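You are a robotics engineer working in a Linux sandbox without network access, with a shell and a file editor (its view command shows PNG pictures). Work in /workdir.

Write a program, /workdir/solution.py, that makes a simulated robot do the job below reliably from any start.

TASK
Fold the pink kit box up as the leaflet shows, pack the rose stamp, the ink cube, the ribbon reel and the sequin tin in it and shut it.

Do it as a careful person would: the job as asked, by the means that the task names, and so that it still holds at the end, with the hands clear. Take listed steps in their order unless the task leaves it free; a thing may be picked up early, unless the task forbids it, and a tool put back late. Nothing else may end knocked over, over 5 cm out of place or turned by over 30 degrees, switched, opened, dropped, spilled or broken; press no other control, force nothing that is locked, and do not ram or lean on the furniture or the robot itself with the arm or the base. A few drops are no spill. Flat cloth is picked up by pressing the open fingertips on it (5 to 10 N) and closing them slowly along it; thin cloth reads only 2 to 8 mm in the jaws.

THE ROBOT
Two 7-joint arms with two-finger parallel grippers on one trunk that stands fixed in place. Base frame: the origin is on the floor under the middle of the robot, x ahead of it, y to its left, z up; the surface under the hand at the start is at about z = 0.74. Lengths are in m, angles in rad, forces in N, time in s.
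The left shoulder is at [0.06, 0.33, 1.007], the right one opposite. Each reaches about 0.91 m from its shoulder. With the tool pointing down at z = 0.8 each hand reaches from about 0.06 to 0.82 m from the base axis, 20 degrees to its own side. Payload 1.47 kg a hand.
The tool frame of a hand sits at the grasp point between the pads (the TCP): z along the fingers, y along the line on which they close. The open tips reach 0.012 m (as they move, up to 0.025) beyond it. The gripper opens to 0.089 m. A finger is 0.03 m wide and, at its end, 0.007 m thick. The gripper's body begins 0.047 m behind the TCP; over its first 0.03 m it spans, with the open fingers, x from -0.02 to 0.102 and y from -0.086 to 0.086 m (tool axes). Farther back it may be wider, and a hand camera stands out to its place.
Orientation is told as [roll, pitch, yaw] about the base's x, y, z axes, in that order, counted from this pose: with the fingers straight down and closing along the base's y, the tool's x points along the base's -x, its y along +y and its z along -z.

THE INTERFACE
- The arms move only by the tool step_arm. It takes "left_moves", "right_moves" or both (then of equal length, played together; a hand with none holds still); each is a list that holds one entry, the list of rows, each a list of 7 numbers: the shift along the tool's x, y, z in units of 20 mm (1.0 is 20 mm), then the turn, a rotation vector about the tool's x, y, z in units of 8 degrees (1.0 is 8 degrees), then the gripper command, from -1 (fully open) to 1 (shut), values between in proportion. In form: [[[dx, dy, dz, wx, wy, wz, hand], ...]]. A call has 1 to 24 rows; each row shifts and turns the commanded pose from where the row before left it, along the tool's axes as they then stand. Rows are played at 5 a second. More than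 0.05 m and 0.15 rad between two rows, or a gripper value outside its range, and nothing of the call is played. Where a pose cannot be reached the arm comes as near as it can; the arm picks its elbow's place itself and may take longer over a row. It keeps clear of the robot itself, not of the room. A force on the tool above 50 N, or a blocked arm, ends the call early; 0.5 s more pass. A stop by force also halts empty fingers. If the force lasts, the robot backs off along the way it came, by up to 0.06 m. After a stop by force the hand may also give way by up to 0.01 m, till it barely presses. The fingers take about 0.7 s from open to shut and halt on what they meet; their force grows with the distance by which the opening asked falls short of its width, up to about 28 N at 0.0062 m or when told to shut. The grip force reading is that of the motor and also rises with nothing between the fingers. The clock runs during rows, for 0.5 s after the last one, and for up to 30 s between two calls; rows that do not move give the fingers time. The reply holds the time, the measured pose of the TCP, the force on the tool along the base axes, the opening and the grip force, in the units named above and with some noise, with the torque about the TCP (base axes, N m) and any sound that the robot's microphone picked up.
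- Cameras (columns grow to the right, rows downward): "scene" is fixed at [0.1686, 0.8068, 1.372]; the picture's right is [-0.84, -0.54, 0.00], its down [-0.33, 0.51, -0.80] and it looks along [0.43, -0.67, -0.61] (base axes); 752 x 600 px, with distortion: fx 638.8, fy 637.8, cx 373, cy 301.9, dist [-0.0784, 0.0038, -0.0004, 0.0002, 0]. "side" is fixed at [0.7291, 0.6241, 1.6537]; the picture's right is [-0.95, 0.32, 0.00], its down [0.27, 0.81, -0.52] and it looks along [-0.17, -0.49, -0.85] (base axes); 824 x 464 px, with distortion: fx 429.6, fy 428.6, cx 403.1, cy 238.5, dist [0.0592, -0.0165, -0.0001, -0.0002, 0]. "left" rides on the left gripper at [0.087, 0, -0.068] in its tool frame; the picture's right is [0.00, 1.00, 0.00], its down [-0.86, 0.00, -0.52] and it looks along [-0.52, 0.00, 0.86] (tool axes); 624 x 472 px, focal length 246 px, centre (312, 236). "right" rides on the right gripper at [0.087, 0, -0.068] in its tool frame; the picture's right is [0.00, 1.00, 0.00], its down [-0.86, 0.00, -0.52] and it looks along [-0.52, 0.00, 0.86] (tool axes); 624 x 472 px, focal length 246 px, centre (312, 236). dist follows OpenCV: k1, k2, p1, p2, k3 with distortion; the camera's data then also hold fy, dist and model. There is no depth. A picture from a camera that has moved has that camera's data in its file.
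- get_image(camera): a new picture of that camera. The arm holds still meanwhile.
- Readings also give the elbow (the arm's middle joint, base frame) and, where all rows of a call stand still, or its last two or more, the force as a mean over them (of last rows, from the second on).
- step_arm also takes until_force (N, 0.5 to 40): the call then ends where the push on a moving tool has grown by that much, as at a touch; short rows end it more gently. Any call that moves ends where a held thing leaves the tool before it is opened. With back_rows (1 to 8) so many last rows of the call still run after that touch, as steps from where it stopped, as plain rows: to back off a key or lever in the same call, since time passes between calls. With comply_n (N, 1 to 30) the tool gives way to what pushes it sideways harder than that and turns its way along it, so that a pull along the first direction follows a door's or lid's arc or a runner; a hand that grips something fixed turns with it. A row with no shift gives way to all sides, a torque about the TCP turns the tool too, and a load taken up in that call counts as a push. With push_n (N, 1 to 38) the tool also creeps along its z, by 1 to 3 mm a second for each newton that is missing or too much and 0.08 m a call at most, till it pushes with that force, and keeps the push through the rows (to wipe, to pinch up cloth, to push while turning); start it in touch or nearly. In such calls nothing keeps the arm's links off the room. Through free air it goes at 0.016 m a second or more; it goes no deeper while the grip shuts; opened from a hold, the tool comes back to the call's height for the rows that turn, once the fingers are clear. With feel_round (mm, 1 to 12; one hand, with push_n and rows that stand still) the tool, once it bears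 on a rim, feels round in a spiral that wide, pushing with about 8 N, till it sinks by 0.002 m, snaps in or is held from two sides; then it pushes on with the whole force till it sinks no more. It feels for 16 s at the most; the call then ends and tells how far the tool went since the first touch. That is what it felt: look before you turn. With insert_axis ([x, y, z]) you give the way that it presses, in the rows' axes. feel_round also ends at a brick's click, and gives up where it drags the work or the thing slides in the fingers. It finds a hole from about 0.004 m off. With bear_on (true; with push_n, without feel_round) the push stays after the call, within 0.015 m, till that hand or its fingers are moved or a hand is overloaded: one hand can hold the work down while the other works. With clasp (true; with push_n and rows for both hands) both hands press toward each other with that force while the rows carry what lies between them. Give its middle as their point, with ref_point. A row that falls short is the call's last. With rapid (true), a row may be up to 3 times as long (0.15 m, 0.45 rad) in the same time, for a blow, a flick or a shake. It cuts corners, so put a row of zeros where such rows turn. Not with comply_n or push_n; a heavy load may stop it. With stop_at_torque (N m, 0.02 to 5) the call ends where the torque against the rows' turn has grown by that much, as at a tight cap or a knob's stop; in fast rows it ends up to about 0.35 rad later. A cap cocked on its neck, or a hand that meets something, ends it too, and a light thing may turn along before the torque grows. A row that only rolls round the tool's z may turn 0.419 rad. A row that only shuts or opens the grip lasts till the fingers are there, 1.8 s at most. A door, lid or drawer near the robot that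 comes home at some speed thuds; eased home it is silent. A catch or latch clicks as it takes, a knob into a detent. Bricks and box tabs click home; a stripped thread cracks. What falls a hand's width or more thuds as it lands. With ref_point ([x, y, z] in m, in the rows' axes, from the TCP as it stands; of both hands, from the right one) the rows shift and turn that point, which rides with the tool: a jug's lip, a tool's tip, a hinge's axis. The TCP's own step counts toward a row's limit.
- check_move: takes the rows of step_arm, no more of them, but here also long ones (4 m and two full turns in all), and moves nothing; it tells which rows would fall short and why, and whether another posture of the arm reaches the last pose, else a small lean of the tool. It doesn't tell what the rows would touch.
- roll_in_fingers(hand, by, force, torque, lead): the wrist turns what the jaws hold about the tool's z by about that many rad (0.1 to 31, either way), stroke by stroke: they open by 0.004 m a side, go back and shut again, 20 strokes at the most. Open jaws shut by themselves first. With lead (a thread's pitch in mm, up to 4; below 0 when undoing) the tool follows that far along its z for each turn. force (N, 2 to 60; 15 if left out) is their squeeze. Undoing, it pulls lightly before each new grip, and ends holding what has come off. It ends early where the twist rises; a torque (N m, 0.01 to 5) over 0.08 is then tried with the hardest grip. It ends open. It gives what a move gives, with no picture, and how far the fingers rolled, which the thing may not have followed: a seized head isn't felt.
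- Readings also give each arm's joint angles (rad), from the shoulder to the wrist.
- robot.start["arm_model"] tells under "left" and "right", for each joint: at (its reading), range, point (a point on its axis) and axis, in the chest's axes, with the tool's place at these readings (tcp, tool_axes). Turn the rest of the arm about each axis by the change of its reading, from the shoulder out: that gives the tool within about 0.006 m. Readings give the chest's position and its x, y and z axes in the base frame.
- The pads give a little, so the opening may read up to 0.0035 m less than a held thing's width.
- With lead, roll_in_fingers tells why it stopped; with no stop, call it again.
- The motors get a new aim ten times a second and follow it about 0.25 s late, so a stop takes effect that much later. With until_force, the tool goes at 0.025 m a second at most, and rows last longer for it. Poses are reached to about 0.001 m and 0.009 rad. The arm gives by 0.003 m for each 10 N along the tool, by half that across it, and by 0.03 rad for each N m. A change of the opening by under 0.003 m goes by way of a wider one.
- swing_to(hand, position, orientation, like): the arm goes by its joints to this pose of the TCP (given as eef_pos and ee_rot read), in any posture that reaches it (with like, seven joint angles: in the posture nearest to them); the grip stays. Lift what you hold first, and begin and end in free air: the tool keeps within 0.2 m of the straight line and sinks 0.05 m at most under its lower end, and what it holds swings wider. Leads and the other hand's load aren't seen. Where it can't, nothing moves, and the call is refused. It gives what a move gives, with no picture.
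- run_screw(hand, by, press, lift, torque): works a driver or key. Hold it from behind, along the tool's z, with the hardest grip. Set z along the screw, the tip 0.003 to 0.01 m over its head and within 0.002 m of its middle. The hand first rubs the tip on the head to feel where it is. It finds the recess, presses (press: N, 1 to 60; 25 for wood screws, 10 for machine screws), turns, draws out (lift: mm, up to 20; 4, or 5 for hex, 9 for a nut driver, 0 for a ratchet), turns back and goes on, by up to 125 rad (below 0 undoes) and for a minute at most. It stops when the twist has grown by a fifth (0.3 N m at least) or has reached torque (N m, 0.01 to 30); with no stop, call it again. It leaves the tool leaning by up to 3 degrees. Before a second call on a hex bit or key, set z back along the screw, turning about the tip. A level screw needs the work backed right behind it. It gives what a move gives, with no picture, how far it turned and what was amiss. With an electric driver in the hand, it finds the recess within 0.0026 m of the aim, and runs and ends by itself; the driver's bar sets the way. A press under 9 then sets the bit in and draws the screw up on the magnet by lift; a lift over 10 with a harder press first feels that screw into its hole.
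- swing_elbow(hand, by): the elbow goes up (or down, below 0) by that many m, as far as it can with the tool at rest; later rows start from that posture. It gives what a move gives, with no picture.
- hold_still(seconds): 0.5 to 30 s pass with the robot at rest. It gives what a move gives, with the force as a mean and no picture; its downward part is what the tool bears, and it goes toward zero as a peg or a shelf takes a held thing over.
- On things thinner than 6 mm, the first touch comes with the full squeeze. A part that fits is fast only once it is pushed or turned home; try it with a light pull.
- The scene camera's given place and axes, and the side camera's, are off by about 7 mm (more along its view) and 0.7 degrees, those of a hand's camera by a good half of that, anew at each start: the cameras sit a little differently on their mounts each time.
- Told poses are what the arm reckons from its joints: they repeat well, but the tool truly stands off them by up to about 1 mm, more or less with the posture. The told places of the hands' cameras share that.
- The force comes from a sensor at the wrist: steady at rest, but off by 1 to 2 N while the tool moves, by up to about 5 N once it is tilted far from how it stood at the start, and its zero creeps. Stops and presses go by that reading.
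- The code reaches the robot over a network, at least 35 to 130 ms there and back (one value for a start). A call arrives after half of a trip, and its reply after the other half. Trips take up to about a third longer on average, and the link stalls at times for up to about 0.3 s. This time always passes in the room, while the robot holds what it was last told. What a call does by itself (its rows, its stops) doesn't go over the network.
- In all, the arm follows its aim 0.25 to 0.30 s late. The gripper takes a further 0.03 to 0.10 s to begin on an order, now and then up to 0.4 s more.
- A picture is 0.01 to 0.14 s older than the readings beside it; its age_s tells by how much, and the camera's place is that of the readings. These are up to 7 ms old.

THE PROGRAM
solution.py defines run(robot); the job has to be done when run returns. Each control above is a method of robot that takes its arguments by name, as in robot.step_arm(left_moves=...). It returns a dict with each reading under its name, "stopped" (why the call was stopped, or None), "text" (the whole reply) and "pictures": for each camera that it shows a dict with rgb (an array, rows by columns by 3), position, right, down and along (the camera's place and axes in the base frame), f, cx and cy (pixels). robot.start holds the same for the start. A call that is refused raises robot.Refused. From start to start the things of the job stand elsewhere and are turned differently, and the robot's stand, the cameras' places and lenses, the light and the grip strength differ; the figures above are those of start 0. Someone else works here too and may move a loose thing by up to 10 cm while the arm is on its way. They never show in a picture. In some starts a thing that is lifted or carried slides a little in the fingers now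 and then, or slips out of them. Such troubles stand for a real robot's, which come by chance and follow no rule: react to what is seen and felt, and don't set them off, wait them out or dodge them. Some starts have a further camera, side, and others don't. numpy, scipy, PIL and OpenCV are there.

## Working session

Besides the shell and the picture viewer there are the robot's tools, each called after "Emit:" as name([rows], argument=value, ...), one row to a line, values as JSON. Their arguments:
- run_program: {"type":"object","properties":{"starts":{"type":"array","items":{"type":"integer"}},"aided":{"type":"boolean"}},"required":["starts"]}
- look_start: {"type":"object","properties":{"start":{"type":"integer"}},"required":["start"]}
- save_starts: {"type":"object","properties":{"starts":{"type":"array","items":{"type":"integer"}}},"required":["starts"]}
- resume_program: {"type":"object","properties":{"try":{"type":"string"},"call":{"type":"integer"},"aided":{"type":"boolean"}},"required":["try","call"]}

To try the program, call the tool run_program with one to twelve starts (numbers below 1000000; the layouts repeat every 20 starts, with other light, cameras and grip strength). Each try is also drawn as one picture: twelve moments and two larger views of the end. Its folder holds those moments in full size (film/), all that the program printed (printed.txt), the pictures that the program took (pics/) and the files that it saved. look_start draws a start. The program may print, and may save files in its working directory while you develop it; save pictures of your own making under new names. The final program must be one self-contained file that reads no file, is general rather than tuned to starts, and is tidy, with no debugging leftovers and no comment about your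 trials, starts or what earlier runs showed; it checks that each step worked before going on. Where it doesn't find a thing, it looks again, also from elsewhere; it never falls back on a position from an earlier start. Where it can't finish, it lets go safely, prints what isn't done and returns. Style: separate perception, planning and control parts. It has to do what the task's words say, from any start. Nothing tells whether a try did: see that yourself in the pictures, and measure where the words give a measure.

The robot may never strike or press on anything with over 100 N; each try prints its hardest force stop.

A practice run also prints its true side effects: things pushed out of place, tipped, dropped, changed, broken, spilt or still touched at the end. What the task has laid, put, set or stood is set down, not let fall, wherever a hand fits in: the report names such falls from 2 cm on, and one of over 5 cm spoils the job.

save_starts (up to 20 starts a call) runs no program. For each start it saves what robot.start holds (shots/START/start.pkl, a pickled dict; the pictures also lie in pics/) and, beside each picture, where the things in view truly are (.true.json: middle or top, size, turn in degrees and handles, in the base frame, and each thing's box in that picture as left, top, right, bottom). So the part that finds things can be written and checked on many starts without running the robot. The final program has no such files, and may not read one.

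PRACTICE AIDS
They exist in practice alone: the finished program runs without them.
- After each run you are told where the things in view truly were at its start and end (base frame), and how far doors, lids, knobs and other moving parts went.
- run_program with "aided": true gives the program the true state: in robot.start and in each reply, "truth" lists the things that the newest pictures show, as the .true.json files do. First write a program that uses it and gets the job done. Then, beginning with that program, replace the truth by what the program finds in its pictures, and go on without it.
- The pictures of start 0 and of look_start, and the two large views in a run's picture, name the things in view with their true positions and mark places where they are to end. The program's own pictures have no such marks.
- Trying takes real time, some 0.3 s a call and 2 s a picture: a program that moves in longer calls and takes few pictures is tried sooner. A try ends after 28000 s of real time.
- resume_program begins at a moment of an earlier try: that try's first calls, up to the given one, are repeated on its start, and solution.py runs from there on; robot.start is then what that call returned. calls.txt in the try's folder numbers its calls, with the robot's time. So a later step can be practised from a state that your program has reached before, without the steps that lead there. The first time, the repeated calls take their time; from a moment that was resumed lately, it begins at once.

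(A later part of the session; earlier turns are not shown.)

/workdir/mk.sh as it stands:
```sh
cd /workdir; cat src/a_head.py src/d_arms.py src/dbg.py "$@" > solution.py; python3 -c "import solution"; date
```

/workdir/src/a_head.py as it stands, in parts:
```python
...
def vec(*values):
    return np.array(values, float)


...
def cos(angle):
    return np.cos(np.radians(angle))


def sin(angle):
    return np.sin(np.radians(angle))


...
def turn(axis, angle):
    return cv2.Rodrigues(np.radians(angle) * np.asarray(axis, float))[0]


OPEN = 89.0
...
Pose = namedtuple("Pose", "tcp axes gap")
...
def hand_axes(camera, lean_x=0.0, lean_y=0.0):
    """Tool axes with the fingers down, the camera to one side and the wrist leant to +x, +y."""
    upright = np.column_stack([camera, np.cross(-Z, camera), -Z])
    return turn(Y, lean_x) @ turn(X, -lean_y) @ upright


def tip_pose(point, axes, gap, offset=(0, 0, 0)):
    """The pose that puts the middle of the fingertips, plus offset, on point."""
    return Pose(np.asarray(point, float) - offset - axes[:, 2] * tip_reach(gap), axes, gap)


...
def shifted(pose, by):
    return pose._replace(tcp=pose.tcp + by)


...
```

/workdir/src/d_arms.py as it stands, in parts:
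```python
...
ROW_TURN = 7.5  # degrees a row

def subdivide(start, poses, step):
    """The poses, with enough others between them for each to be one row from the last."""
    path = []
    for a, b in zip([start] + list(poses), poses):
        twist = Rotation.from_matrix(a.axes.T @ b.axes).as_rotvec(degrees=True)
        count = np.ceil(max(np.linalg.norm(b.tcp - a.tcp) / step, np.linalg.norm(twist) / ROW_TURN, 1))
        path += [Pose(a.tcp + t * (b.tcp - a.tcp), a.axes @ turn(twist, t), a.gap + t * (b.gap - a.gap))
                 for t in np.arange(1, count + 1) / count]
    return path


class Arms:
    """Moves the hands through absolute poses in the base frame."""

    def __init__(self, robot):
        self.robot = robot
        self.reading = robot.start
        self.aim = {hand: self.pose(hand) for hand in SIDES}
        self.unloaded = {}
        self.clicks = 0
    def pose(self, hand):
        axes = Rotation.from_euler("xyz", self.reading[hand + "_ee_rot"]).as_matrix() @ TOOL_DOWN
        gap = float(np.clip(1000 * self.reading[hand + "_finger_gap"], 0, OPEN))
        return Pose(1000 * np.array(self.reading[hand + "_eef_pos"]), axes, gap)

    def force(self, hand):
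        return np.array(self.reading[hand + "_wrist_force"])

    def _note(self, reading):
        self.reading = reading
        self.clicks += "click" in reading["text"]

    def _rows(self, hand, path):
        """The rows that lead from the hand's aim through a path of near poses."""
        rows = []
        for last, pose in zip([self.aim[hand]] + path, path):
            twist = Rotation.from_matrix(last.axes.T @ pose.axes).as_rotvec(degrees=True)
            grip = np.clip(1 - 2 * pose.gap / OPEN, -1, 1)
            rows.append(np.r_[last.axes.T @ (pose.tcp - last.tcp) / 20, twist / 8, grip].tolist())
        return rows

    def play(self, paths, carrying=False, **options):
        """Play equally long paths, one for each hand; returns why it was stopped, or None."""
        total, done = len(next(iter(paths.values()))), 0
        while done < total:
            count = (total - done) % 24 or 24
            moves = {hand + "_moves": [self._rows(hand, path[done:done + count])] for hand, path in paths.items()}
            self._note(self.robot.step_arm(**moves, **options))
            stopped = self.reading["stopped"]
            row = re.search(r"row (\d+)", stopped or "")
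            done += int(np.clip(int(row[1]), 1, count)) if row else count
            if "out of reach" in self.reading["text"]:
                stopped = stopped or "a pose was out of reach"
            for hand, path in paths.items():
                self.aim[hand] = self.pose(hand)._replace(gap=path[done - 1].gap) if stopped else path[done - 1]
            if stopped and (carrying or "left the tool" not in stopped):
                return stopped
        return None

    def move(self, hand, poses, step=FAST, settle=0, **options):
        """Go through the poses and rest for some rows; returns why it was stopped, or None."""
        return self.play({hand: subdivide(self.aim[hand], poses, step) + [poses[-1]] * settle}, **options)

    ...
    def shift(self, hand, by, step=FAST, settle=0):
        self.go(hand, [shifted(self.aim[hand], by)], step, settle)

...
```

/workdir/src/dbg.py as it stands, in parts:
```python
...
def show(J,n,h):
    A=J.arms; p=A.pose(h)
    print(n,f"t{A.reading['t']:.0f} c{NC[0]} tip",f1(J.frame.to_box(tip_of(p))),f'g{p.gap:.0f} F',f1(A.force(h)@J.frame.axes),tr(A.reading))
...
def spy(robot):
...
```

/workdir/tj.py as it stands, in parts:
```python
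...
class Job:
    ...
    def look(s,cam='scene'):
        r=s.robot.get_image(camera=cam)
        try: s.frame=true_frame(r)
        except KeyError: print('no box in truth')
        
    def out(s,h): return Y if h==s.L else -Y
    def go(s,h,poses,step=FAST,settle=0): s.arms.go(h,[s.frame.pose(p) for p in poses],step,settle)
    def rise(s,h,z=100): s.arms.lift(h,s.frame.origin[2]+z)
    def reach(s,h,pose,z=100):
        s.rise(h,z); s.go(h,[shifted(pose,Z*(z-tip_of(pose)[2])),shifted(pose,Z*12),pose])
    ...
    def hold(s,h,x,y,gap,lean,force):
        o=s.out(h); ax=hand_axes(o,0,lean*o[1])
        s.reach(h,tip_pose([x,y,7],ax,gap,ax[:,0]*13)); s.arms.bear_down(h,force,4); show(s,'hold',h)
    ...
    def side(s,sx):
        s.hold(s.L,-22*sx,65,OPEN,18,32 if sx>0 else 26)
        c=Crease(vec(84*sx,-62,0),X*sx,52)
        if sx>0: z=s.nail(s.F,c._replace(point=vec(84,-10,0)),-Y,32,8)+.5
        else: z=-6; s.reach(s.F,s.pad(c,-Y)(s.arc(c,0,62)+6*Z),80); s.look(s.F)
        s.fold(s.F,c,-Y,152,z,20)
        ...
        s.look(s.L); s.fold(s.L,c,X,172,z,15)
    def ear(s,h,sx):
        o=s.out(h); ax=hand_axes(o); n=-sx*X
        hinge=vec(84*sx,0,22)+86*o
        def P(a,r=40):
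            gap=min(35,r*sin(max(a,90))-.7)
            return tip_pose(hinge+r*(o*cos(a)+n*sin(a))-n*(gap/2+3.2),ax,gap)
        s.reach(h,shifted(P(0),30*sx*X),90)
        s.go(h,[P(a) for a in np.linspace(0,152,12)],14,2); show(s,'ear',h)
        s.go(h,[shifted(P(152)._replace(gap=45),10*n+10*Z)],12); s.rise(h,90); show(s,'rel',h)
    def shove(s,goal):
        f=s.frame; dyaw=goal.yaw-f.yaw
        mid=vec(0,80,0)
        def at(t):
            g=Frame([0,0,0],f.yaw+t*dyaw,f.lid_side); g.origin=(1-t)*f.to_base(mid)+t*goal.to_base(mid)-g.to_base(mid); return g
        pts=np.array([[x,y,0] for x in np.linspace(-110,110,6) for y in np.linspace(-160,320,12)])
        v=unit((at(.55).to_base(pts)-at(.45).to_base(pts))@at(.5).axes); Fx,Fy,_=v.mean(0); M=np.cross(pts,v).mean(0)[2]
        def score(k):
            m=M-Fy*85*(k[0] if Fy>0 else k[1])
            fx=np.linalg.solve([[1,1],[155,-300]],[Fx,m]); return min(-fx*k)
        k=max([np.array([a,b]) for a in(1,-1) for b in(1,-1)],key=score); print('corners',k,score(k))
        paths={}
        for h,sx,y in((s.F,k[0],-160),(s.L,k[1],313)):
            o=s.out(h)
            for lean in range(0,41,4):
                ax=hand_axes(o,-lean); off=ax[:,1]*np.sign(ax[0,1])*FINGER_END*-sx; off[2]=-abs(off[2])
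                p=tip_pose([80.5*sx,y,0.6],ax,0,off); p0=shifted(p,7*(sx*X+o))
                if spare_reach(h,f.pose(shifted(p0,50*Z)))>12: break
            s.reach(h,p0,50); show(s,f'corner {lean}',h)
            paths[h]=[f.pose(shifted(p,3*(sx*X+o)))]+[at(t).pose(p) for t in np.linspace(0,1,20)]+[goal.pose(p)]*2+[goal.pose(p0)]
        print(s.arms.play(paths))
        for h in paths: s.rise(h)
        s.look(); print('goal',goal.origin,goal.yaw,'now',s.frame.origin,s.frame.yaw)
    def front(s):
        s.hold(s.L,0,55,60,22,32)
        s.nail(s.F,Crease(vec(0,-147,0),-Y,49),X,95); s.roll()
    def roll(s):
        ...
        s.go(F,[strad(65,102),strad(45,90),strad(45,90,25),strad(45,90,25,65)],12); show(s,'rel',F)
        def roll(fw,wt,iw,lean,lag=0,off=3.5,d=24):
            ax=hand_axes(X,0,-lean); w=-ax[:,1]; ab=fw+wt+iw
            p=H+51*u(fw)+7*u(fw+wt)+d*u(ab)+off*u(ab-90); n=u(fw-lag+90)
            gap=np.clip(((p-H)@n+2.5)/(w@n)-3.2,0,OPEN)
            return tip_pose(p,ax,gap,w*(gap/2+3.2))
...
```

Emit:
run_program(starts=[7], aided=true)

```text
start 7: the program crashed; ended at 134 s after 49 calls; force stops 0; side effects: kit ink on the floor; picture: runs/022_start7/film.png
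truly, at the start (base frame, m): pink kit box middle [0.613, -0.076, 0.741], turned -2.0 degrees; rose stamp middle [0.725, -0.317, 0.751], turned -8.0 degrees; pink kit box inside top [0.613, -0.074, 0.743], turned -2.0 degrees; ink cube middle [0.508, 0.27, 0.75], turned -64.0 degrees; ribbon reel middle [0.803, -0.329, 0.75], turned -83.0 degrees; sequin tin middle [0.756, 0.303, 0.751], turned 128.0 degrees; pink kit box left front ear middle [0.499, -0.186, 0.741], turned to -0.0 degrees (shut 90.0, open 0.0); pink kit box left side middle [0.503, -0.071, 0.741], turned to 0.0 degrees (shut 90.0, open 0.0); pink kit box left lid wing middle [0.523, 0.156, 0.741], turned to 0.0 degrees (shut 90.0, open 0.0); pink kit box left back ear middle [0.508, 0.043, 0.741], turned to 0.0 degrees (shut 90.0, open 0.0); pink kit box front wall middle [0.608, -0.191, 0.741], turned to -0.0 degrees (shut 90.0, open 0.0); pink kit box wall top middle [0.607, -0.22, 0.741], turned to -0.0 degrees (shut 90.0, open 0.0); pink kit box inner wall middle [0.606, -0.248, 0.741], turned to -0.0 degrees (shut 90.0, open 0.0); pink kit box lid middle [0.622, 0.148, 0.741], turned to 0.0 degrees (shut 90.0, open 0.0); pink kit box back wall middle [0.618, 0.039, 0.741], turned to -0.0 degrees (shut 90.0, open 0.0); pink kit box lid flap middle [0.627, 0.253, 0.741], turned to 0.0 degrees (shut 90.0, open 0.0)
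truly, at the end (base frame, m): pink kit box middle [0.556, -0.065, 0.741], turned 8.0 degrees; rose stamp middle [0.725, -0.317, 0.751], turned -8.0 degrees; pink kit box inside top [0.555, -0.063, 0.743], turned 8.0 degrees; ink cube middle [0.463, 0.309, 0.01], turned 99.0 degrees; ribbon reel middle [0.803, -0.329, 0.75], turned -83.0 degrees; sequin tin middle [0.756, 0.303, 0.751], turned 128.0 degrees; pink kit box right front ear middle [0.632, -0.156, 0.772], turned to 61.0 degrees (shut 90.0, open 0.0); pink kit box right side middle [0.644, -0.053, 0.767], turned to 78.6 degrees (shut 90.0, open 0.0); pink kit box back wall middle [0.541, 0.049, 0.741], turned to -0.0 degrees (shut 90.0, open 0.0); pink kit box left side middle [0.471, -0.076, 0.767], turned to 86.2 degrees (shut 90.0, open 0.0); pink kit box right back ear middle [0.629, 0.06, 0.767], turned to 0.2 degrees (shut 90.0, open 0.0); pink kit box front wall middle [0.571, -0.179, 0.742], turned to 0.0 degrees (shut 90.0, open 0.0); pink kit box wall top middle [0.574, -0.207, 0.742], turned to -0.2 degrees (shut 90.0, open 0.0); pink kit box left back ear middle [0.451, 0.036, 0.767], turned to -10.4 degrees (shut 90.0, open 0.0); pink kit box inner wall middle [0.578, -0.236, 0.742], turned to 0.8 degrees (shut 90.0, open 0.0); pink kit box left front ear middle [0.488, -0.19, 0.767], turned to 5.3 degrees (shut 90.0, open 0.0)
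truly, parts that move: pink kit box left front ear turns from 90 (shut) to 0 (open) degrees: -0 at the start, -23.7 to 5.3 on the way, 5.3 at the end; pink kit box left side turns from 90 (shut) to 0 (open) degrees: 0 at the start, 0 to 144.7 on the way, 86.2 at the end; pink kit box left lid wing turns from 90 (shut) to 0 (open) degrees: 0 at the start, 0 to 0 on the way, 0 at the end; pink kit box left back ear turns from 90 (shut) to 0 (open) degrees: 0 at the start, -23.7 to 0.1 on the way, -10.4 at the end; pink kit box front wall turns from 90 (shut) to 0 (open) degrees: -0 at the start, -0.1 to 0.2 on the way, 0 at the end; pink kit box wall top turns from 90 (shut) to 0 (open) degrees: -0 at the start, -0.2 to -0 on the way, -0.2 at the end; pink kit box inner wall turns from 90 (shut) to 0 (open) degrees: -0 at the start, -0 to 1.2 on the way, 0.8 at the end; pink kit box lid turns from 90 (shut) to 0 (open) degrees: 0 at the start, -0.5 to 0 on the way, -0.5 at the end
 F -1.4,0.2,25.8 box 540,-82,-1 RS=80
30 t87 c33 tip -82.9,-64.4,20.5 g89 F -5.0,-0.4,-3.3 box 541,-83,0 LS=28
to t90 c34 tip -24.3,-61.7,28.0 g47 F -5.3,-1.2,11.2 box 543,-82,0 LS=142 LFE=-15 LBE=-15
wait t111 c35 tip -23.4,-61.7,26.6 g46 F -2.9,-0.3,8.6 box 543,-82,0 LS=145 LFE=-24 LBE=-24
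rel t114 c37 tip -50.6,-63.0,80.7 g45 F -0.2,0.1,-0.3 box 543,-82,0 LS=86 LFE=-10 LBE=-10
ear t120 c41 tip -78.7,-51.5,21.3 g18 F -2.2,-1.8,1.2 box 551,-74,1 LS=114 RS=70 LFE=3
rel t122 c43 tip -67.1,-50.7,90.2 g45 F 0.3,0.1,-0.4 box 551,-74,1 LS=86 LFE=5
  [45] heard: thud
ear t129 c45 tip 88.6,-78.2,23.4 g23 F 11.8,-26.6,0.8 box 556,-61,7 tilt1 RS=90 RFE=43
  [47] stopped in row 3 (right hand): the held thing left the tool; the commanded pose is now the measured one
rel t132 c47 tip 67.0,-45.7,74.6 g45 F 0.4,-0.3,1.0 box 555,-59,7 RS=79 RFE=61
  [48] stopped in row 7 (left hand): the held thing left the tool; the commanded pose is now the measured one
Traceback (most recent call last):
  File "solution.py", line 402, in run
    J.rise(L); J.hold(F,0,-150,OPEN,10,25); J.look(L)
    ~~~~~~^^^
  File "solution.py", line 292, in rise
    def rise(s,h,z=100): s.arms.lift(h,s.frame.origin[2]+z)
                         ~~~~~~~~~~~^^^^^^^^^^^^^^^^^^^^^^^
  File "solution.py", line 232, in lift
    self.go(hand, path + [shifted(start, (height - tip_of(start)[2]) * Z)], settle=1)
    ~~~~~~~^^^^^^^^^^^^^^^^^^^^^^^^^^^^^^^^^^^^^^^^^^^^^^^^^^^^^^^^^^^^^^^^^^^^^^^^^^
  File "solution.py", line 194, in go
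    stopped = self.move(hand, poses, step, settle)
  File "solution.py", line 190, in move
    return self.play({hand: subdivide(self.aim[hand], poses, step) + [poses[-1]] * settle}, **options)
           ~~~~~~~~~^^^^^^^^^^^^^^^^^^^^^^^^^^^^^^^^^^^^^^^^^^^^^^^^^^^^^^^^^^^^^^^^^^^^^^^^^^^^^^^^^^
  File "solution.py", line 176, in play
    self._note(self.robot.step_arm(**moves, **options))
               ~~~~~~~~~~~~~~~~~~~^^^^^^^^^^^^^^^^^^^^
  File "solution.py", line 274, in f
    r=getattr(robot,k)(**kw); NC[0]+=1
Refused: row 1 steps farther than a row can; nothing moved
```

```bash
cd /workdir && head -16 runs/022_start7/printed.txt | cut -c1-140 && python3 - <<'E'
s=open('tj.py').read()
s=s.replace("gap=min(35,r*sin(max(a,90))-.7)","gap=r*sin(max(a,90))+np.interp(a,[120,150],[8,-.7])")
open('tj.py','w').write(s)
s=open('src/d_arms.py').read()
a=s.index('    def play('); b=s.index('    def move(')
s=s[:a]+'''    def play(self, paths, carrying=False, **options):
        """Play equally long paths, one for each hand; returns why it was stopped, or None."""
        while length := len(next(iter(paths.values()))):
            count = length % 24 or 24
            moves = {hand + "_moves": [self._rows(hand, path[:count])] for hand, path in paths.items()}
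            self._note(self.robot.step_arm(**moves, **options))
            stopped = self.reading["stopped"]
            if row := re.search(r"row (\\d+)", stopped or ""):
                count = int(np.clip(int(row[1]), 1, count))
            if "out of reach" in self.reading["text"]:
                stopped = stopped or "a pose was out of reach"
            for hand, path in paths.items():
                self.aim[hand] = self.pose(hand)._replace(gap=path[count - 1].gap) if stopped else path[count - 1]
            if stopped and (carrying or "left the tool" not in stopped):
                return stopped
            # Card that slides off a finger also counts as a thing leaving the tool: catch up and go on.
            paths = {hand: (between(self.aim[hand], path[count - 1], 3) if stopped else []) + path[count:]
                     for hand, path in paths.items()}
        return None

'''+s[b:]
a=s.index('def subdivide'); b=s.index('class Arms')
s=s[:a]+'''def twist_between(a, b):
    return Rotation.from_matrix(a.axes.T @ b.axes).as_rotvec(degrees=True)


def between(a, b, count):
    """So many even steps from one pose to another."""
    twist = twist_between(a, b)
    return [Pose(a.tcp + t * (b.tcp - a.tcp), a.axes @ turn(twist, t), a.gap + t * (b.gap - a.gap))
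            for t in np.arange(1, count + 1) / count]


def subdivide(start, poses, step):
    """The poses, with enough others between them for each to be one row from the last."""
    path = []
    for a, b in zip([start] + list(poses), poses):
        rows = max(np.linalg.norm(b.tcp - a.tcp) / step, np.linalg.norm(twist_between(a, b)) / ROW_TURN, 1)
        path += between(a, b, np.ceil(rows))
    return path


'''+s[b:]
s=s.replace('''            twist = Rotation.from_matrix(last.axes.T @ pose.axes).as_rotvec(degrees=True)
            grip =''','''            grip =''').replace("/ 20, twist / 8, grip]","/ 20, twist_between(last, pose) / 8, grip]")
open('src/d_arms.py','w').write(s)
E
cat > t4.py <<'E'
def run(robot):
    J=Job(spy(robot)); L,F=J.L,J.F; A=J.arms
    J.ear(F,-1); J.ear(F,1)
    J.rise(L); J.hold(F,0,-150,OPEN,10,25); J.look(L)
    J.ear(L,1); J.ear(L,-1); J.rise(F); J.look('side')
    J.front(); J.look(F); J.look(L)
E
sh mk.sh tj.py t4.py
```

```text
corners [1 1] 0.46268911018105197
corner 0 t13 c4 tip 94.4,-167.1,0.3 g0 F -0.0,0.2,0.1 box 613,-76,-2 
corner 0 t16 c5 tip 94.1,320.2,-0.1 g0 F 0.3,0.0,0.3 box 613,-76,-2 
None
goal [542.  -80.  740.3] 0 now [541.  -82.  740.3] 0.0
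hold t32 c13 tip -25.1,53.3,6.3 g89 F 0.3,-1.2,30.8 box 541,-82,0 
z 0.3 edge -1.7 t38 c16 tip 90.1,-10.6,3.4 g89 F 8.0,1.1,-0.3 box 541,-82,0 
nail t40 c17 tip 79.2,-12.3,31.1 g89 F 8.8,-1.1,-0.1 box 539,-83,-1 RS=34
rel t42 c18 tip 101.4,-10.8,8.3 g89 F 0.0,-0.1,0.0 box 539,-83,-1 RS=11
30 t45 c20 tip 78.7,-62.1,24.4 g89 F 3.9,0.8,-3.1 box 539,-83,-1 RS=35
to t48 c21 tip 28.4,-61.7,29.7 g46 F 2.6,-0.5,9.1 box 539,-83,-1 RS=138 RFE=-6 RBE=-6
wait t69 c22 tip 27.4,-61.6,28.5 g46 F 2.2,-0.4,7.9 box 539,-83,-1 RS=140 RFE=-12 RBE=-12
rel t72 c24 tip 49.9,-61.7,79.3 g45 F 0.0,0.1,-0.4 box 539,-83,-1 RS=84 RFE=-1 RBE=-1
hold t81 c29 tip 20.5,51.9,6.6 g89 F -1.4,0.2,25.8 box 540,-82,-1 RS=80
30 t87 c33 tip -82.9,-64.4,20.5 g89 F -5.0,-0.4,-3.3 box 541,-83,0 LS=28
to t90 c34 tip -24.3,-61.7,28.0 g47 F -5.3,-1.2,11.2 box 543,-82,0 LS=142 LFE=-15 LBE=-15
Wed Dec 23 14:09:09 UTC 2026
```

Emit:
resume_program(try="022_start7", call=37, aided=true)

```text
start 7: the program crashed; ended at 152 s after 23 calls; force stops 1, the hardest at 50 N; side effects: kit box inner is still touched; kit box left back ear is still touched; picture: runs/023_start7/film.png
truly, at the start (base frame, m): pink kit box middle [0.613, -0.076, 0.741], turned -2.0 degrees; rose stamp middle [0.725, -0.317, 0.751], turned -8.0 degrees; pink kit box inside top [0.613, -0.074, 0.743], turned -2.0 degrees; ink cube middle [0.508, 0.27, 0.75], turned -64.0 degrees; ribbon reel middle [0.803, -0.329, 0.75], turned -83.0 degrees; sequin tin middle [0.756, 0.303, 0.751], turned 128.0 degrees; pink kit box left front ear middle [0.499, -0.186, 0.741], turned to -0.0 degrees (shut 90.0, open 0.0); pink kit box left side middle [0.503, -0.071, 0.741], turned to 0.0 degrees (shut 90.0, open 0.0);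 pink kit box left lid wing middle [0.523, 0.156, 0.741], turned to 0.0 degrees (shut 90.0, open 0.0); pink kit box left back ear middle [0.508, 0.043, 0.741], turned to 0.0 degrees (shut 90.0, open 0.0); pink kit box front wall middle [0.608, -0.191, 0.741], turned to -0.0 degrees (shut 90.0, open 0.0); pink kit box wall top middle [0.607, -0.22, 0.741], turned to -0.0 degrees (shut 90.0, open 0.0); pink kit box inner wall middle [0.606, -0.248, 0.741], turned to -0.0 degrees (shut 90.0, open 0.0); pink kit box lid middle [0.622, 0.148, 0.741], turned to 0.0 degrees (shut 90.0, open 0.0); pink kit box back wall middle [0.618, 0.039, 0.741], turned to -0.0 degrees (shut 90.0, open 0.0); pink kit box lid flap middle [0.627, 0.253, 0.741], turned to 0.0 degrees (shut 90.0, open 0.0)
truly, at the end (base frame, m): pink kit box middle [0.534, -0.083, 0.742], turned 3.0 degrees; rose stamp middle [0.725, -0.317, 0.751], turned -8.0 degrees; pink kit box inside top [0.534, -0.082, 0.744], turned 3.0 degrees; ink cube middle [0.449, 0.286, 0.75], turned -128.0 degrees; ribbon reel middle [0.803, -0.329, 0.75], turned -83.0 degrees; sequin tin middle [0.756, 0.303, 0.751], turned 128.0 degrees; pink kit box wall top middle [0.542, -0.227, 0.742], turned to 0.5 degrees (shut 90.0, open 0.0); pink kit box front wall middle [0.541, -0.198, 0.742], turned to -1.7 degrees (shut 90.0, open 0.0); pink kit box inner wall middle [0.544, -0.255, 0.741], turned to 0.8 degrees (shut 90.0, open 0.0); pink kit box left back ear middle [0.436, 0.026, 0.766], turned to -9.1 degrees (shut 90.0, open 0.0); pink kit box left front ear middle [0.455, -0.202, 0.769], turned to 5.9 degrees (shut 90.0, open 0.0); pink kit box right front ear middle [0.628, -0.193, 0.768], turned to -1.2 degrees (shut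 90.0, open 0.0); pink kit box left lid wing middle [0.423, 0.139, 0.742], turned to 0.0 degrees (shut 90.0, open 0.0); pink kit box back wall middle [0.528, 0.031, 0.742], turned to 0.4 degrees (shut 90.0, open 0.0); pink kit box left side middle [0.446, -0.088, 0.767], turned to 80.3 degrees (shut 90.0, open 0.0); pink kit box lid middle [0.522, 0.141, 0.742], turned to -0.1 degrees (shut 90.0, open 0.0)
truly, parts that move: pink kit box left front ear turns from 90 (shut) to 0 (open) degrees: -0 at the start, -23.7 to 5.9 on the way, 5.9 at the end; pink kit box left side turns from 90 (shut) to 0 (open) degrees: 0 at the start, 0 to 144.7 on the way, 80.3 at the end; pink kit box left lid wing turns from 90 (shut) to 0 (open) degrees: 0 at the start, 0 to 0 on the way, 0 at the end; pink kit box left back ear turns from 90 (shut) to 0 (open) degrees: 0 at the start, -23.7 to 0.1 on the way, -9.1 at the end; pink kit box front wall turns from 90 (shut) to 0 (open) degrees: -0 at the start, -1.7 to 0.5 on the way, -1.7 at the end; pink kit box wall top turns from 90 (shut) to 0 (open) degrees: -0 at the start, -0.8 to 0.5 on the way, 0.5 at the end; pink kit box inner wall turns from 90 (shut) to 0 (open) degrees: -0 at the start, -0 to 1.2 on the way, 0.8 at the end; pink kit box lid turns from 90 (shut) to 0 (open) degrees: 0 at the start, -0.4 to 0 on the way, -0.1 at the end
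ear t120 c4 tip -79.2,-51.3,21.5 g18 F -2.3,-1.6,1.2 box 550,-74,1 LS=113 RS=70 LFE=3 LBE=-10
rel t123 c6 tip -67.9,-50.8,89.6 g44 F 0.1,-0.1,-0.2 box 550,-75,1 LS=86 LFE=6
ear t129 c8 tip 81.0,-53.0,23.7 g19 F 6.2,-4.1,0.3 box 548,-75,0 RS=90
rel t131 c10 tip 67.7,-50.0,89.7 g45 F 0.0,0.2,-0.3 box 546,-76,-1 RS=83
  [11] stopped in row 3 (left hand): the held thing left the tool; the commanded pose is now the measured one
hold t141 c17 tip -0.7,-137.4,4.4 g89 F -1.3,0.3,24.2 box 546,-76,-1 
ear t147 c20 tip 78.6,51.9,22.8 g18 F 2.3,1.2,0.4 box 535,-84,3 RS=110 RBE=7
rel t149 c22 tip 67.2,51.0,90.5 g44 F -0.1,-0.1,-0.2 box 534,-83,3 BW=-2 RS=84 RBE=9
  [23] stopped in row 10 (left hand): the force on the tool passed its limit at 50 N (the readings are from after the stop); the commanded pose is now the measured one
Traceback (most recent call last):
  File "solution.py", line 411, in run
    J.ear(L,1); J.ear(L,-1); J.rise(F); J.look('side')
                ~~~~~^^^^^^
  File "solution.py", line 358, in ear
    s.reach(h,shifted(P(0),30*sx*X),90)
    ~~~~~~~^^^^^^^^^^^^^^^^^^^^^^^^^^^^
  File "solution.py", line 304, in reach
    s.rise(h,z); s.go(h,[shifted(pose,Z*(z-tip_of(pose)[2])),shifted(pose,Z*12),pose])
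                 ~~~~^^^^^^^^^^^^^^^^^^^^^^^^^^^^^^^^^^^^^^^^^^^^^^^^^^^^^^^^^^^^^^^^^
  File "solution.py", line 301, in go
    def go(s,h,poses,step=FAST,settle=0): s.arms.go(h,[s.frame.pose(p) for p in poses],step,settle)
                                          ~~~~~~~~~^^^^^^^^^^^^^^^^^^^^^^^^^^^^^^^^^^^^^^^^^^^^^^^^
  File "solution.py", line 206, in go
    raise Trouble(stopped)
<run_path>.Trouble: stopped in row 10 (left hand): the force on the tool passed its limit at 50 N (the readings are from after the stop); the commanded pose is now the measured one
```

```bash
cd /workdir && python3 - <<'E'
s=open('tj.py').read()
a=s.index('    def ear(s'); b=s.index('    def shove(s')
s=s[:a]+'''    def ear(s,h,sx):
        o=s.out(h); ax=hand_axes(o); n=-sx*X
        hinge=vec(84*sx,0,10)+86*o
        def P(a,r=46):
            gap=r*sin(max(a,90))+np.interp(a,[120,158],[14,3])
            return tip_pose(hinge+15*o+r*(o*cos(a)+n*sin(a))-n*gap/2,ax,gap)
        s.reach(h,shifted(P(0),38*sx*X),90)
        s.go(h,[P(a) for a in np.linspace(0,158,12)],14,2); show(s,'ear',h)
        s.go(h,[shifted(P(158)._replace(gap=50),10*n+10*Z)],12); s.rise(h,90); show(s,'rel',h)
'''+s[b:]
s=s.replace("s.hold(s.L,-22*sx,65,OPEN,18,32 if sx>0 else 26)","s.hold(s.L,*((-22,65,OPEN,18,32) if sx>0 else (10,65,55,18,30)))")
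s=s.replace("        s.hold(s.L,0,55,60,22,32)\n        s.nail","        s.nail")
open('tj.py','w').write(s)
E
cat > t4.py <<'E'
def run(robot):
    J=Job(spy(robot)); L,F=J.L,J.F; A=J.arms
    J.side(-1)
    J.rise(L); J.look('side'); J.hold(F,0,-150,OPEN,10,25); J.look(L)
    J.ear(L,1); J.ear(L,-1); J.rise(F); J.look('side')
    J.hold(L,0,55,60,22,32)
    J.ear(F,-1); J.ear(F,1)
    J.front(); J.look(F); J.look(L)
E
sh mk.sh tj.py t4.py
```

```text
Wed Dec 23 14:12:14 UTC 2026
```

Emit:
resume_program(try="022_start7", call=24, aided=true)

```text
start 7: the program crashed; ended at 175 s after 49 calls; force stops 1, the hardest at 50 N; side effects: kit box is still touched; kit box right side is still touched; picture: runs/024_start7/film.png
truly, at the start (base frame, m): pink kit box middle [0.613, -0.076, 0.741], turned -2.0 degrees; rose stamp middle [0.725, -0.317, 0.751], turned -8.0 degrees; pink kit box inside top [0.613, -0.074, 0.743], turned -2.0 degrees; ink cube middle [0.508, 0.27, 0.75], turned -64.0 degrees; ribbon reel middle [0.803, -0.329, 0.75], turned -83.0 degrees; sequin tin middle [0.756, 0.303, 0.751], turned 128.0 degrees; pink kit box left front ear middle [0.499, -0.186, 0.741], turned to -0.0 degrees (shut 90.0, open 0.0); pink kit box left side middle [0.503, -0.071, 0.741], turned to 0.0 degrees (shut 90.0, open 0.0); pink kit box left lid wing middle [0.523, 0.156, 0.741], turned to 0.0 degrees (shut 90.0, open 0.0); pink kit box left back ear middle [0.508, 0.043, 0.741], turned to 0.0 degrees (shut 90.0, open 0.0); pink kit box front wall middle [0.608, -0.191, 0.741], turned to -0.0 degrees (shut 90.0, open 0.0); pink kit box wall top middle [0.607, -0.22, 0.741], turned to -0.0 degrees (shut 90.0, open 0.0); pink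 kit box inner wall middle [0.606, -0.248, 0.741], turned to -0.0 degrees (shut 90.0, open 0.0); pink kit box lid middle [0.622, 0.148, 0.741], turned to 0.0 degrees (shut 90.0, open 0.0); pink kit box back wall middle [0.618, 0.039, 0.741], turned to -0.0 degrees (shut 90.0, open 0.0); pink kit box lid flap middle [0.627, 0.253, 0.741], turned to 0.0 degrees (shut 90.0, open 0.0)
truly, at the end (base frame, m): pink kit box middle [0.542, -0.082, 0.741], turned -1.0 degrees; rose stamp middle [0.725, -0.317, 0.751], turned -8.0 degrees; pink kit box inside top [0.542, -0.08, 0.743], turned -1.0 degrees; ink cube middle [0.462, 0.282, 0.75], turned -105.0 degrees; ribbon reel middle [0.803, -0.329, 0.75], turned -83.0 degrees; sequin tin middle [0.756, 0.303, 0.751], turned 128.0 degrees; pink kit box right front ear middle [0.598, -0.171, 0.769], turned to 84.6 degrees (shut 90.0, open 0.0); pink kit box left back ear middle [0.483, 0.01, 0.77], turned to 79.5 degrees (shut 90.0, open 0.0); pink kit box right side middle [0.628, -0.083, 0.767], turned to 86.0 degrees (shut 90.0, open 0.0); pink kit box back wall middle [0.543, 0.033, 0.742], turned to 0.0 degrees (shut 90.0, open 0.0); pink kit box right back ear middle [0.6, 0.007, 0.769], turned to 81.5 degrees (shut 90.0, open 0.0); pink kit box left side middle [0.454, -0.081, 0.767], turned to 82.4 degrees (shut 90.0, open 0.0); pink kit box front wall middle [0.541, -0.197, 0.742], turned to 0.3 degrees (shut 90.0, open 0.0); pink kit box wall top middle [0.54, -0.226, 0.742], turned to -0.6 degrees (shut 90.0, open 0.0); pink kit box left front ear middle [0.482, -0.171, 0.771], turned to 82.8 degrees (shut 90.0, open 0.0); pink kit box inner wall middle [0.54, -0.254, 0.742], turned to 0.7 degrees (shut 90.0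, open 0.0)
truly, parts that move: pink kit box left front ear turns from 90 (shut) to 0 (open) degrees: -0 at the start, -23.9 to 159.2 on the way, 82.8 at the end; pink kit box left side turns from 90 (shut) to 0 (open) degrees: 0 at the start, 0 to 144.7 on the way, 82.4 at the end; pink kit box left lid wing turns from 90 (shut) to 0 (open) degrees: 0 at the start, 0 to 0 on the way, 0 at the end; pink kit box left back ear turns from 90 (shut) to 0 (open) degrees: 0 at the start, -23.9 to 155.1 on the way, 79.5 at the end; pink kit box front wall turns from 90 (shut) to 0 (open) degrees: -0 at the start, -0.6 to 2.1 on the way, 0.3 at the end; pink kit box wall top turns from 90 (shut) to 0 (open) degrees: -0 at the start, -0.9 to 7.1 on the way, -0.6 at the end; pink kit box inner wall turns from 90 (shut) to 0 (open) degrees: -0 at the start, -0 to 6.2 on the way, 0.7 at the end; pink kit box lid turns from 90 (shut) to 0 (open) degrees: 0 at the start, -0.4 to 3 on the way, -0.4 at the end
4,-2.9 box 540,-83,0 LS=28
to t91 c12 tip -24.7,-61.7,28.0 g46 F -5.0,-0.5,11.2 box 542,-82,0 LS=142 LFE=-15 LBE=-15
wait t111 c13 tip -24.0,-61.8,27.0 g46 F -2.8,0.2,8.8 box 542,-82,0 LS=145 LFE=-24 LBE=-24
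rel t114 c15 tip -50.6,-62.3,80.8 g45 F -0.1,0.2,-0.4 box 542,-82,0 LS=86 LFE=-11 LBE=-11
  [16] stopped in row 8 (left hand): the held thing left the tool; the commanded pose is now the measured one
hold t125 c23 tip -2.1,-137.3,4.0 g89 F -0.4,0.3,23.7 box 542,-82,0 
ear t131 c26 tip 75.7,58.0,9.7 g20 F 0.5,0.9,-0.1 box 542,-82,0 RS=89 RBE=159
rel t133 c28 tip 63.1,54.3,88.2 g52 F -0.3,-5.2,-4.4 box 541,-86,1 tilt15 IW=6 WT=7 FW=2 BW=-3 RS=84 RBE=123
ear t141 c31 tip -73.9,62.3,10.4 g21 F -2.1,1.7,-0.7 box 543,-82,0 IW=1 WT=-1 FW=0 BW=-0 LS=90 LBE=155 RBE=82
rel t144 c33 tip -64.2,62.3,90.7 g50 F -0.1,-0.1,-0.4 box 543,-82,0 LS=84 LBE=80
hold t156 c41 tip -2.4,43.2,7.1 g64 F 0.5,-1.8,31.4 box 543,-82,0 
ear t162 c43 tip -77.1,-58.0,10.7 g20 F -0.2,0.7,0.0 box 543,-82,0 LS=88 LFE=159
rel t166 c45 tip -66.5,-57.9,89.8 g50 F -0.2,0.0,-0.2 box 543,-82,0 LS=82 LFE=83
ear t172 c47 tip 76.2,-58.6,10.2 g20 F -0.1,0.6,-0.1 box 543,-81,0 RS=88 RFE=158
  [49] stopped in row 2 (left hand): the force on the tool passed its limit at 50 N (the readings are from after the stop); the commanded pose is now the measured one
Traceback (most recent call last):
  File "solution.py", line 412, in run
    J.ear(F,-1); J.ear(F,1)
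                 ~~~~~^^^^^
  File "solution.py", line 360, in ear
    s.go(h,[shifted(P(158)._replace(gap=50),10*n+10*Z)],12); s.rise(h,90); show(s,'rel',h)
                                                             ~~~~~~^^^^^^
  File "solution.py", line 302, in rise
    def rise(s,h,z=100): s.arms.lift(h,s.frame.origin[2]+z)
                         ~~~~~~~~~~~^^^^^^^^^^^^^^^^^^^^^^^
  File "solution.py", line 242, in lift
    self.go(hand, path + [shifted(start, (height - tip_of(start)[2]) * Z)], settle=1)
    ~~~~~~~^^^^^^^^^^^^^^^^^^^^^^^^^^^^^^^^^^^^^^^^^^^^^^^^^^^^^^^^^^^^^^^^^^^^^^^^^^
  File "solution.py", line 206, in go
    raise Trouble(stopped)
<run_path>.Trouble: stopped in row 2 (left hand): the force on the tool passed its limit at 50 N (the readings are from after the stop); the commanded pose is now the measured one
```

```bash
cd /workdir && python3 - <<'E'
s=open('tj.py').read()
s=s.replace("s.go(h,[shifted(P(158)._replace(gap=50),10*n+10*Z)],12); s.rise(h,90)","s.go(h,[P(a) for a in (135,110,85,60)],25); s.rise(h,90)")
s=s.replace("np.linspace(0,158,12)],14,2)","np.linspace(0,158,12)],14,4)")
open('tj.py','w').write(s)
E
cat > t4.py <<'E'
def run(robot):
    J=Job(spy(robot)); L,F=J.L,J.F; A=J.arms
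    J.rise(L); J.look('side'); J.hold(F,0,-150,OPEN,10,25); J.look(L)
    J.ear(L,1); J.ear(L,-1); J.rise(F); J.look('side')
    J.hold(L,0,55,60,22,32)
    J.ear(F,-1); J.ear(F,1)
    J.front(); J.look(F); J.look(L)
E
sh mk.sh tj.py t4.py
```

```text
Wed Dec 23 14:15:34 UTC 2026
```

Emit:
resume_program(try="024_start7", call=41, aided=true)

```text
start 7: the program ran to its end; ended at 226 s after 65 calls; force stops 0; side effects: kit box is still touched; picture: runs/025_start7/film.png
truly, at the start (base frame, m): pink kit box middle [0.613, -0.076, 0.741], turned -2.0 degrees; rose stamp middle [0.725, -0.317, 0.751], turned -8.0 degrees; pink kit box inside top [0.613, -0.074, 0.743], turned -2.0 degrees; ink cube middle [0.508, 0.27, 0.75], turned -64.0 degrees; ribbon reel middle [0.803, -0.329, 0.75], turned -83.0 degrees; sequin tin middle [0.756, 0.303, 0.751], turned 128.0 degrees; pink kit box left front ear middle [0.499, -0.186, 0.741], turned to -0.0 degrees (shut 90.0, open 0.0); pink kit box left side middle [0.503, -0.071, 0.741], turned to 0.0 degrees (shut 90.0, open 0.0); pink kit box left lid wing middle [0.523, 0.156, 0.741], turned to 0.0 degrees (shut 90.0, open 0.0); pink kit box left back ear middle [0.508, 0.043, 0.741], turned to 0.0 degrees (shut 90.0, open 0.0); pink kit box front wall middle [0.608, -0.191, 0.741], turned to -0.0 degrees (shut 90.0, open 0.0); pink kit box wall top middle [0.607, -0.22, 0.741], turned to -0.0 degrees (shut 90.0, open 0.0); pink kit box inner wall middle [0.606, -0.248, 0.741], turned to -0.0 degrees (shut 90.0, open 0.0); pink kit box lid middle [0.622, 0.148, 0.741], turned to 0.0 degrees (shut 90.0, open 0.0); pink kit box back wall middle [0.618, 0.039, 0.741], turned to -0.0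 degrees (shut 90.0, open 0.0); pink kit box lid flap middle [0.627, 0.253, 0.741], turned to 0.0 degrees (shut 90.0, open 0.0)
truly, at the end (base frame, m): pink kit box middle [0.542, -0.081, 0.741], turned 0.0 degrees; rose stamp middle [0.725, -0.317, 0.751], turned -8.0 degrees; pink kit box inside top [0.542, -0.08, 0.743], turned 0.0 degrees; ink cube middle [0.462, 0.282, 0.75], turned -105.0 degrees; ribbon reel middle [0.803, -0.329, 0.75], turned -83.0 degrees; sequin tin middle [0.756, 0.303, 0.751], turned 128.0 degrees; pink kit box inner wall middle [0.542, -0.185, 0.802], turned to 71.8 degrees (shut 90.0, open 0.0); pink kit box left back ear middle [0.485, 0.007, 0.768], turned to 83.9 degrees (shut 90.0, open 0.0); pink kit box back wall middle [0.543, 0.033, 0.742], turned to 0.3 degrees (shut 90.0, open 0.0); pink kit box right back ear middle [0.601, 0.008, 0.77], turned to 83.4 degrees (shut 90.0, open 0.0); pink kit box wall top middle [0.542, -0.204, 0.784], turned to 21.0 degrees (shut 90.0, open 0.0); pink kit box left side middle [0.457, -0.081, 0.767], turned to 86.9 degrees (shut 90.0, open 0.0); pink kit box right side middle [0.629, -0.081, 0.767], turned to 84.2 degrees (shut 90.0, open 0.0); pink kit box front wall middle [0.542, -0.187, 0.761], turned to 50.8 degrees (shut 90.0, open 0.0); pink kit box left front ear middle [0.486, -0.169, 0.769], turned to 86.0 degrees (shut 90.0, open 0.0); pink kit box right front ear middle [0.6, -0.17, 0.77], turned to 83.6 degrees (shut 90.0, open 0.0)
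truly, parts that move: pink kit box left front ear turns from 90 (shut) to 0 (open) degrees: -0 at the start, -23.9 to 159.5 on the way, 86 at the end; pink kit box left side turns from 90 (shut) to 0 (open) degrees: 0 at the start, 0 to 144.7 on the way, 86.9 at the end; pink kit box left lid wing turns from 90 (shut) to 0 (open) degrees: 0 at the start, 0 to 0 on the way, 0 at the end; pink kit box left back ear turns from 90 (shut) to 0 (open) degrees: 0 at the start, -23.9 to 159.5 on the way, 83.9 at the end; pink kit box front wall turns from 90 (shut) to 0 (open) degrees: -0 at the start, -0.1 to 90.5 on the way, 50.8 at the end; pink kit box wall top turns from 90 (shut) to 0 (open) degrees: -0 at the start, -0.8 to 45.2 on the way, 21 at the end; pink kit box inner wall turns from 90 (shut) to 0 (open) degrees: -0 at the start, -0 to 128.8 on the way, 71.8 at the end; pink kit box lid turns from 90 (shut) to 0 (open) degrees: 0 at the start, -0.4 to 0.1 on the way, -0.4 at the end
77.1,-58.8,9.9 g21 F 0.2,-0.3,-0.3 box 542,-82,0 RS=87 RFE=159
rel t176 c32 tip 74.2,-124.8,89.9 g60 F -0.1,-0.3,-0.1 box 542,-82,0 RS=84 RFE=84
z 0.6 edge -1.0 t184 c35 tip 0.5,-150.7,3.3 g89 F -0.8,-6.0,1.9 box 542,-82,0 
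nail t185 c36 tip 0.4,-143.7,29.2 g89 F -0.5,-12.2,3.3 box 542,-82,0 IW=14 WT=14
nail50 t186 c37 tip 0.4,-133.1,40.3 g89 F -2.3,-10.1,6.5 box 542,-82,0 IW=29 WT=20
nail65 t187 c38 tip 0.6,-121.7,44.8 g89 F -3.2,-7.8,8.7 box 542,-81,0 IW=47 WT=18
nail80 t188 c39 tip 0.5,-109.6,46.2 g89 F -4.5,-4.8,9.4 box 542,-81,0 IW=65 WT=15
nail95 t189 c40 tip 0.4,-96.4,42.6 g89 F -1.5,-1.9,6.9 box 542,-81,0 IW=84
rel t191 c41 tip -0.7,-160.9,17.9 g89 F 0.1,-0.1,0.6 box 542,-81,0 IW=40 WT=5
strad t197 c44 tip -0.6,-157.5,13.6 g5 F 0.2,0.6,0.3 box 542,-81,0 
cr20,62 t199 c45 tip -0.6,-151.9,34.7 g6 F -0.3,-1.4,-1.1 box 542,-81,0 IW=48 WT=9 FW=11
cr45,80 t200 c46 tip -0.6,-134.7,57.0 g6 F -0.1,-2.1,-2.1 box 542,-81,0 FW=32
cr70,98 t202 c47 tip -0.8,-109.3,71.9 g7 F -1.5,-3.2,0.8 box 542,-81,0 IW=44 FW=56
cr96,116 t203 c48 tip -0.4,-77.6,75.7 g8 F -1.4,-2.7,3.7 box 542,-81,0 IW=40 FW=81 LFE=88 RFE=88
rel t206 c49 tip -0.3,-131.2,107.8 g25 F 0.1,-0.3,-0.1 box 542,-81,0 WT=6 FW=37 LFE=86 RFE=84
behind t208 c50 tip -0.6,-157.8,58.1 g4 F -0.1,-0.5,0.3 box 542,-81,0 
roll(45, 4, 42, 45, 5) t209 c51 tip -0.5,-143.4,57.1 g21 F 0.1,-0.1,0.1 box 542,-81,0 IW=42 FW=42
roll(55, 6, 48, 45, 7) t211 c52 tip -0.3,-130.0,61.7 g26 F 0.2,-0.9,0.3 box 542,-81,0 IW=46 FW=52
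roll(65, 8, 56, 45, 8) t212 c53 tip -0.4,-114.7,62.2 g31 F 0.3,-1.1,1.9 box 542,-81,0 IW=55 WT=9 FW=60 RS=83
roll(74, 11, 66, 45, 8) t214 c54 tip -0.7,-100.6,58.1 g35 F 0.1,-1.8,1.9 box 542,-81,0 IW=64 WT=12 FW=69 RFE=85
roll(82, 14, 78, 45, 7) t215 c55 tip -0.5,-88.2,49.8 g38 F -1.5,-1.1,3.2 box 542,-81,0 IW=76 WT=14 FW=78 LFE=88 RFE=87
roll(86, 24, 86, 40, 4) t217 c56 tip -0.4,-82.8,43.8 g36 F -0.5,-0.5,4.5 box 542,-81,0 IW=89 WT=17 FW=82
roll(87, 45, 88, 30, 2) t218 c57 tip -0.3,-80.9,38.9 g30 F -1.8,0.3,5.9 box 542,-81,0 IW=107 FW=86 RS=85 RFE=89
roll(88, 60, 90, 18) t219 c58 tip -0.1,-80.9,35.9 g22 F -0.9,2.0,6.0 box 542,-81,0 IW=127 WT=15 FW=90 LFE=90
roll(89, 72, 95, 8) t220 c59 tip -0.2,-80.4,36.0 g18 F -2.4,4.3,8.9 box 542,-81,0 IW=129 WT=20 RS=87
roll(90, 85, 95, 0) t222 c60 tip 0.1,-81.9,34.0 g15 F -2.8,5.9,8.1 box 542,-81,0 IW=126 WT=34
shut t223 c61 tip -0.2,-83.6,31.9 g12 F -2.7,4.1,6.3 box 542,-81,0 WT=45
open t225 c62 tip 0.3,-82.7,33.6 g30 F -0.7,0.9,2.5 box 542,-81,0 IW=112 WT=34 FW=88
```

```bash
cd /workdir && python3 - <<'E'
s=open('tj.py').read()
a=s.index("        def roll(fw,wt,iw,lean,lag")
s=s[:a]+'''        s.roll2()
    def roll2(s):
        F=s.F
        u=lambda a: vec(0,-cos(a),sin(a)); H=vec(0,-89,1.5)
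        def roll(fw,wt,iw,lean,lag=0,d=24,off=3.5):
            ax=hand_axes(X,0,-lean); w=-ax[:,1]; ab=fw+wt+iw
            p=H+51*u(fw)+7*u(fw+wt)+d*u(ab)+off*u(ab-90); n=u(fw-lag+90)
            gap=np.clip(((p-H)@n+2.5)/(w@n)-3.2,0,OPEN)
            return tip_pose(p,ax,gap,w*(gap/2+3.2))
        s.go(F,[roll(40,4,42,45,0,70,20),roll(40,4,42,45,0,24,18)],20); show(s,'behind',F)
        s.go(F,[roll(*a) for a in((45,4,42,45,5),(55,6,48,45,7),(65,8,56,45,8),(74,11,66,45,8),(82,14,78,45,6))],8); show(s,'up',F)
        for a in((86,24,86,40,2,26),(87,45,88,30,0,30),(88,60,90,18,0,33),(89,72,95,8,0,35),(90,85,95,0,0,36)):
            s.go(F,[roll(*a)],7); show(s,f'roll{a}',F)
        s.arms.grip(F,0); show(s,'shut',F)
        for i in range(4):
            if s.arms.force(F)[2]>28 or s.arms.clicks: break
            s.arms.shift(F,-2.5*Z); show(s,'down',F)
        s.arms.grip(F,30); show(s,'open',F); s.rise(F); show(s,'clear',F)
'''
open('tj.py','w').write(s)
E
cat > t4.py <<'E'
def run(robot):
    J=Job(spy(robot)); L,F=J.L,J.F; A=J.arms
    J.roll2(); J.look(F); J.look(L)
E
sh mk.sh tj.py t4.py; sed -n 88,92p runs/025_start7/calls.txt
```

```text
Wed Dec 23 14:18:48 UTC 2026
88 201.5 s step_arm
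89 202.8 s step_arm
90 206.2 s step_arm
91 208.4 s step_arm
92 209.4 s step_arm
```

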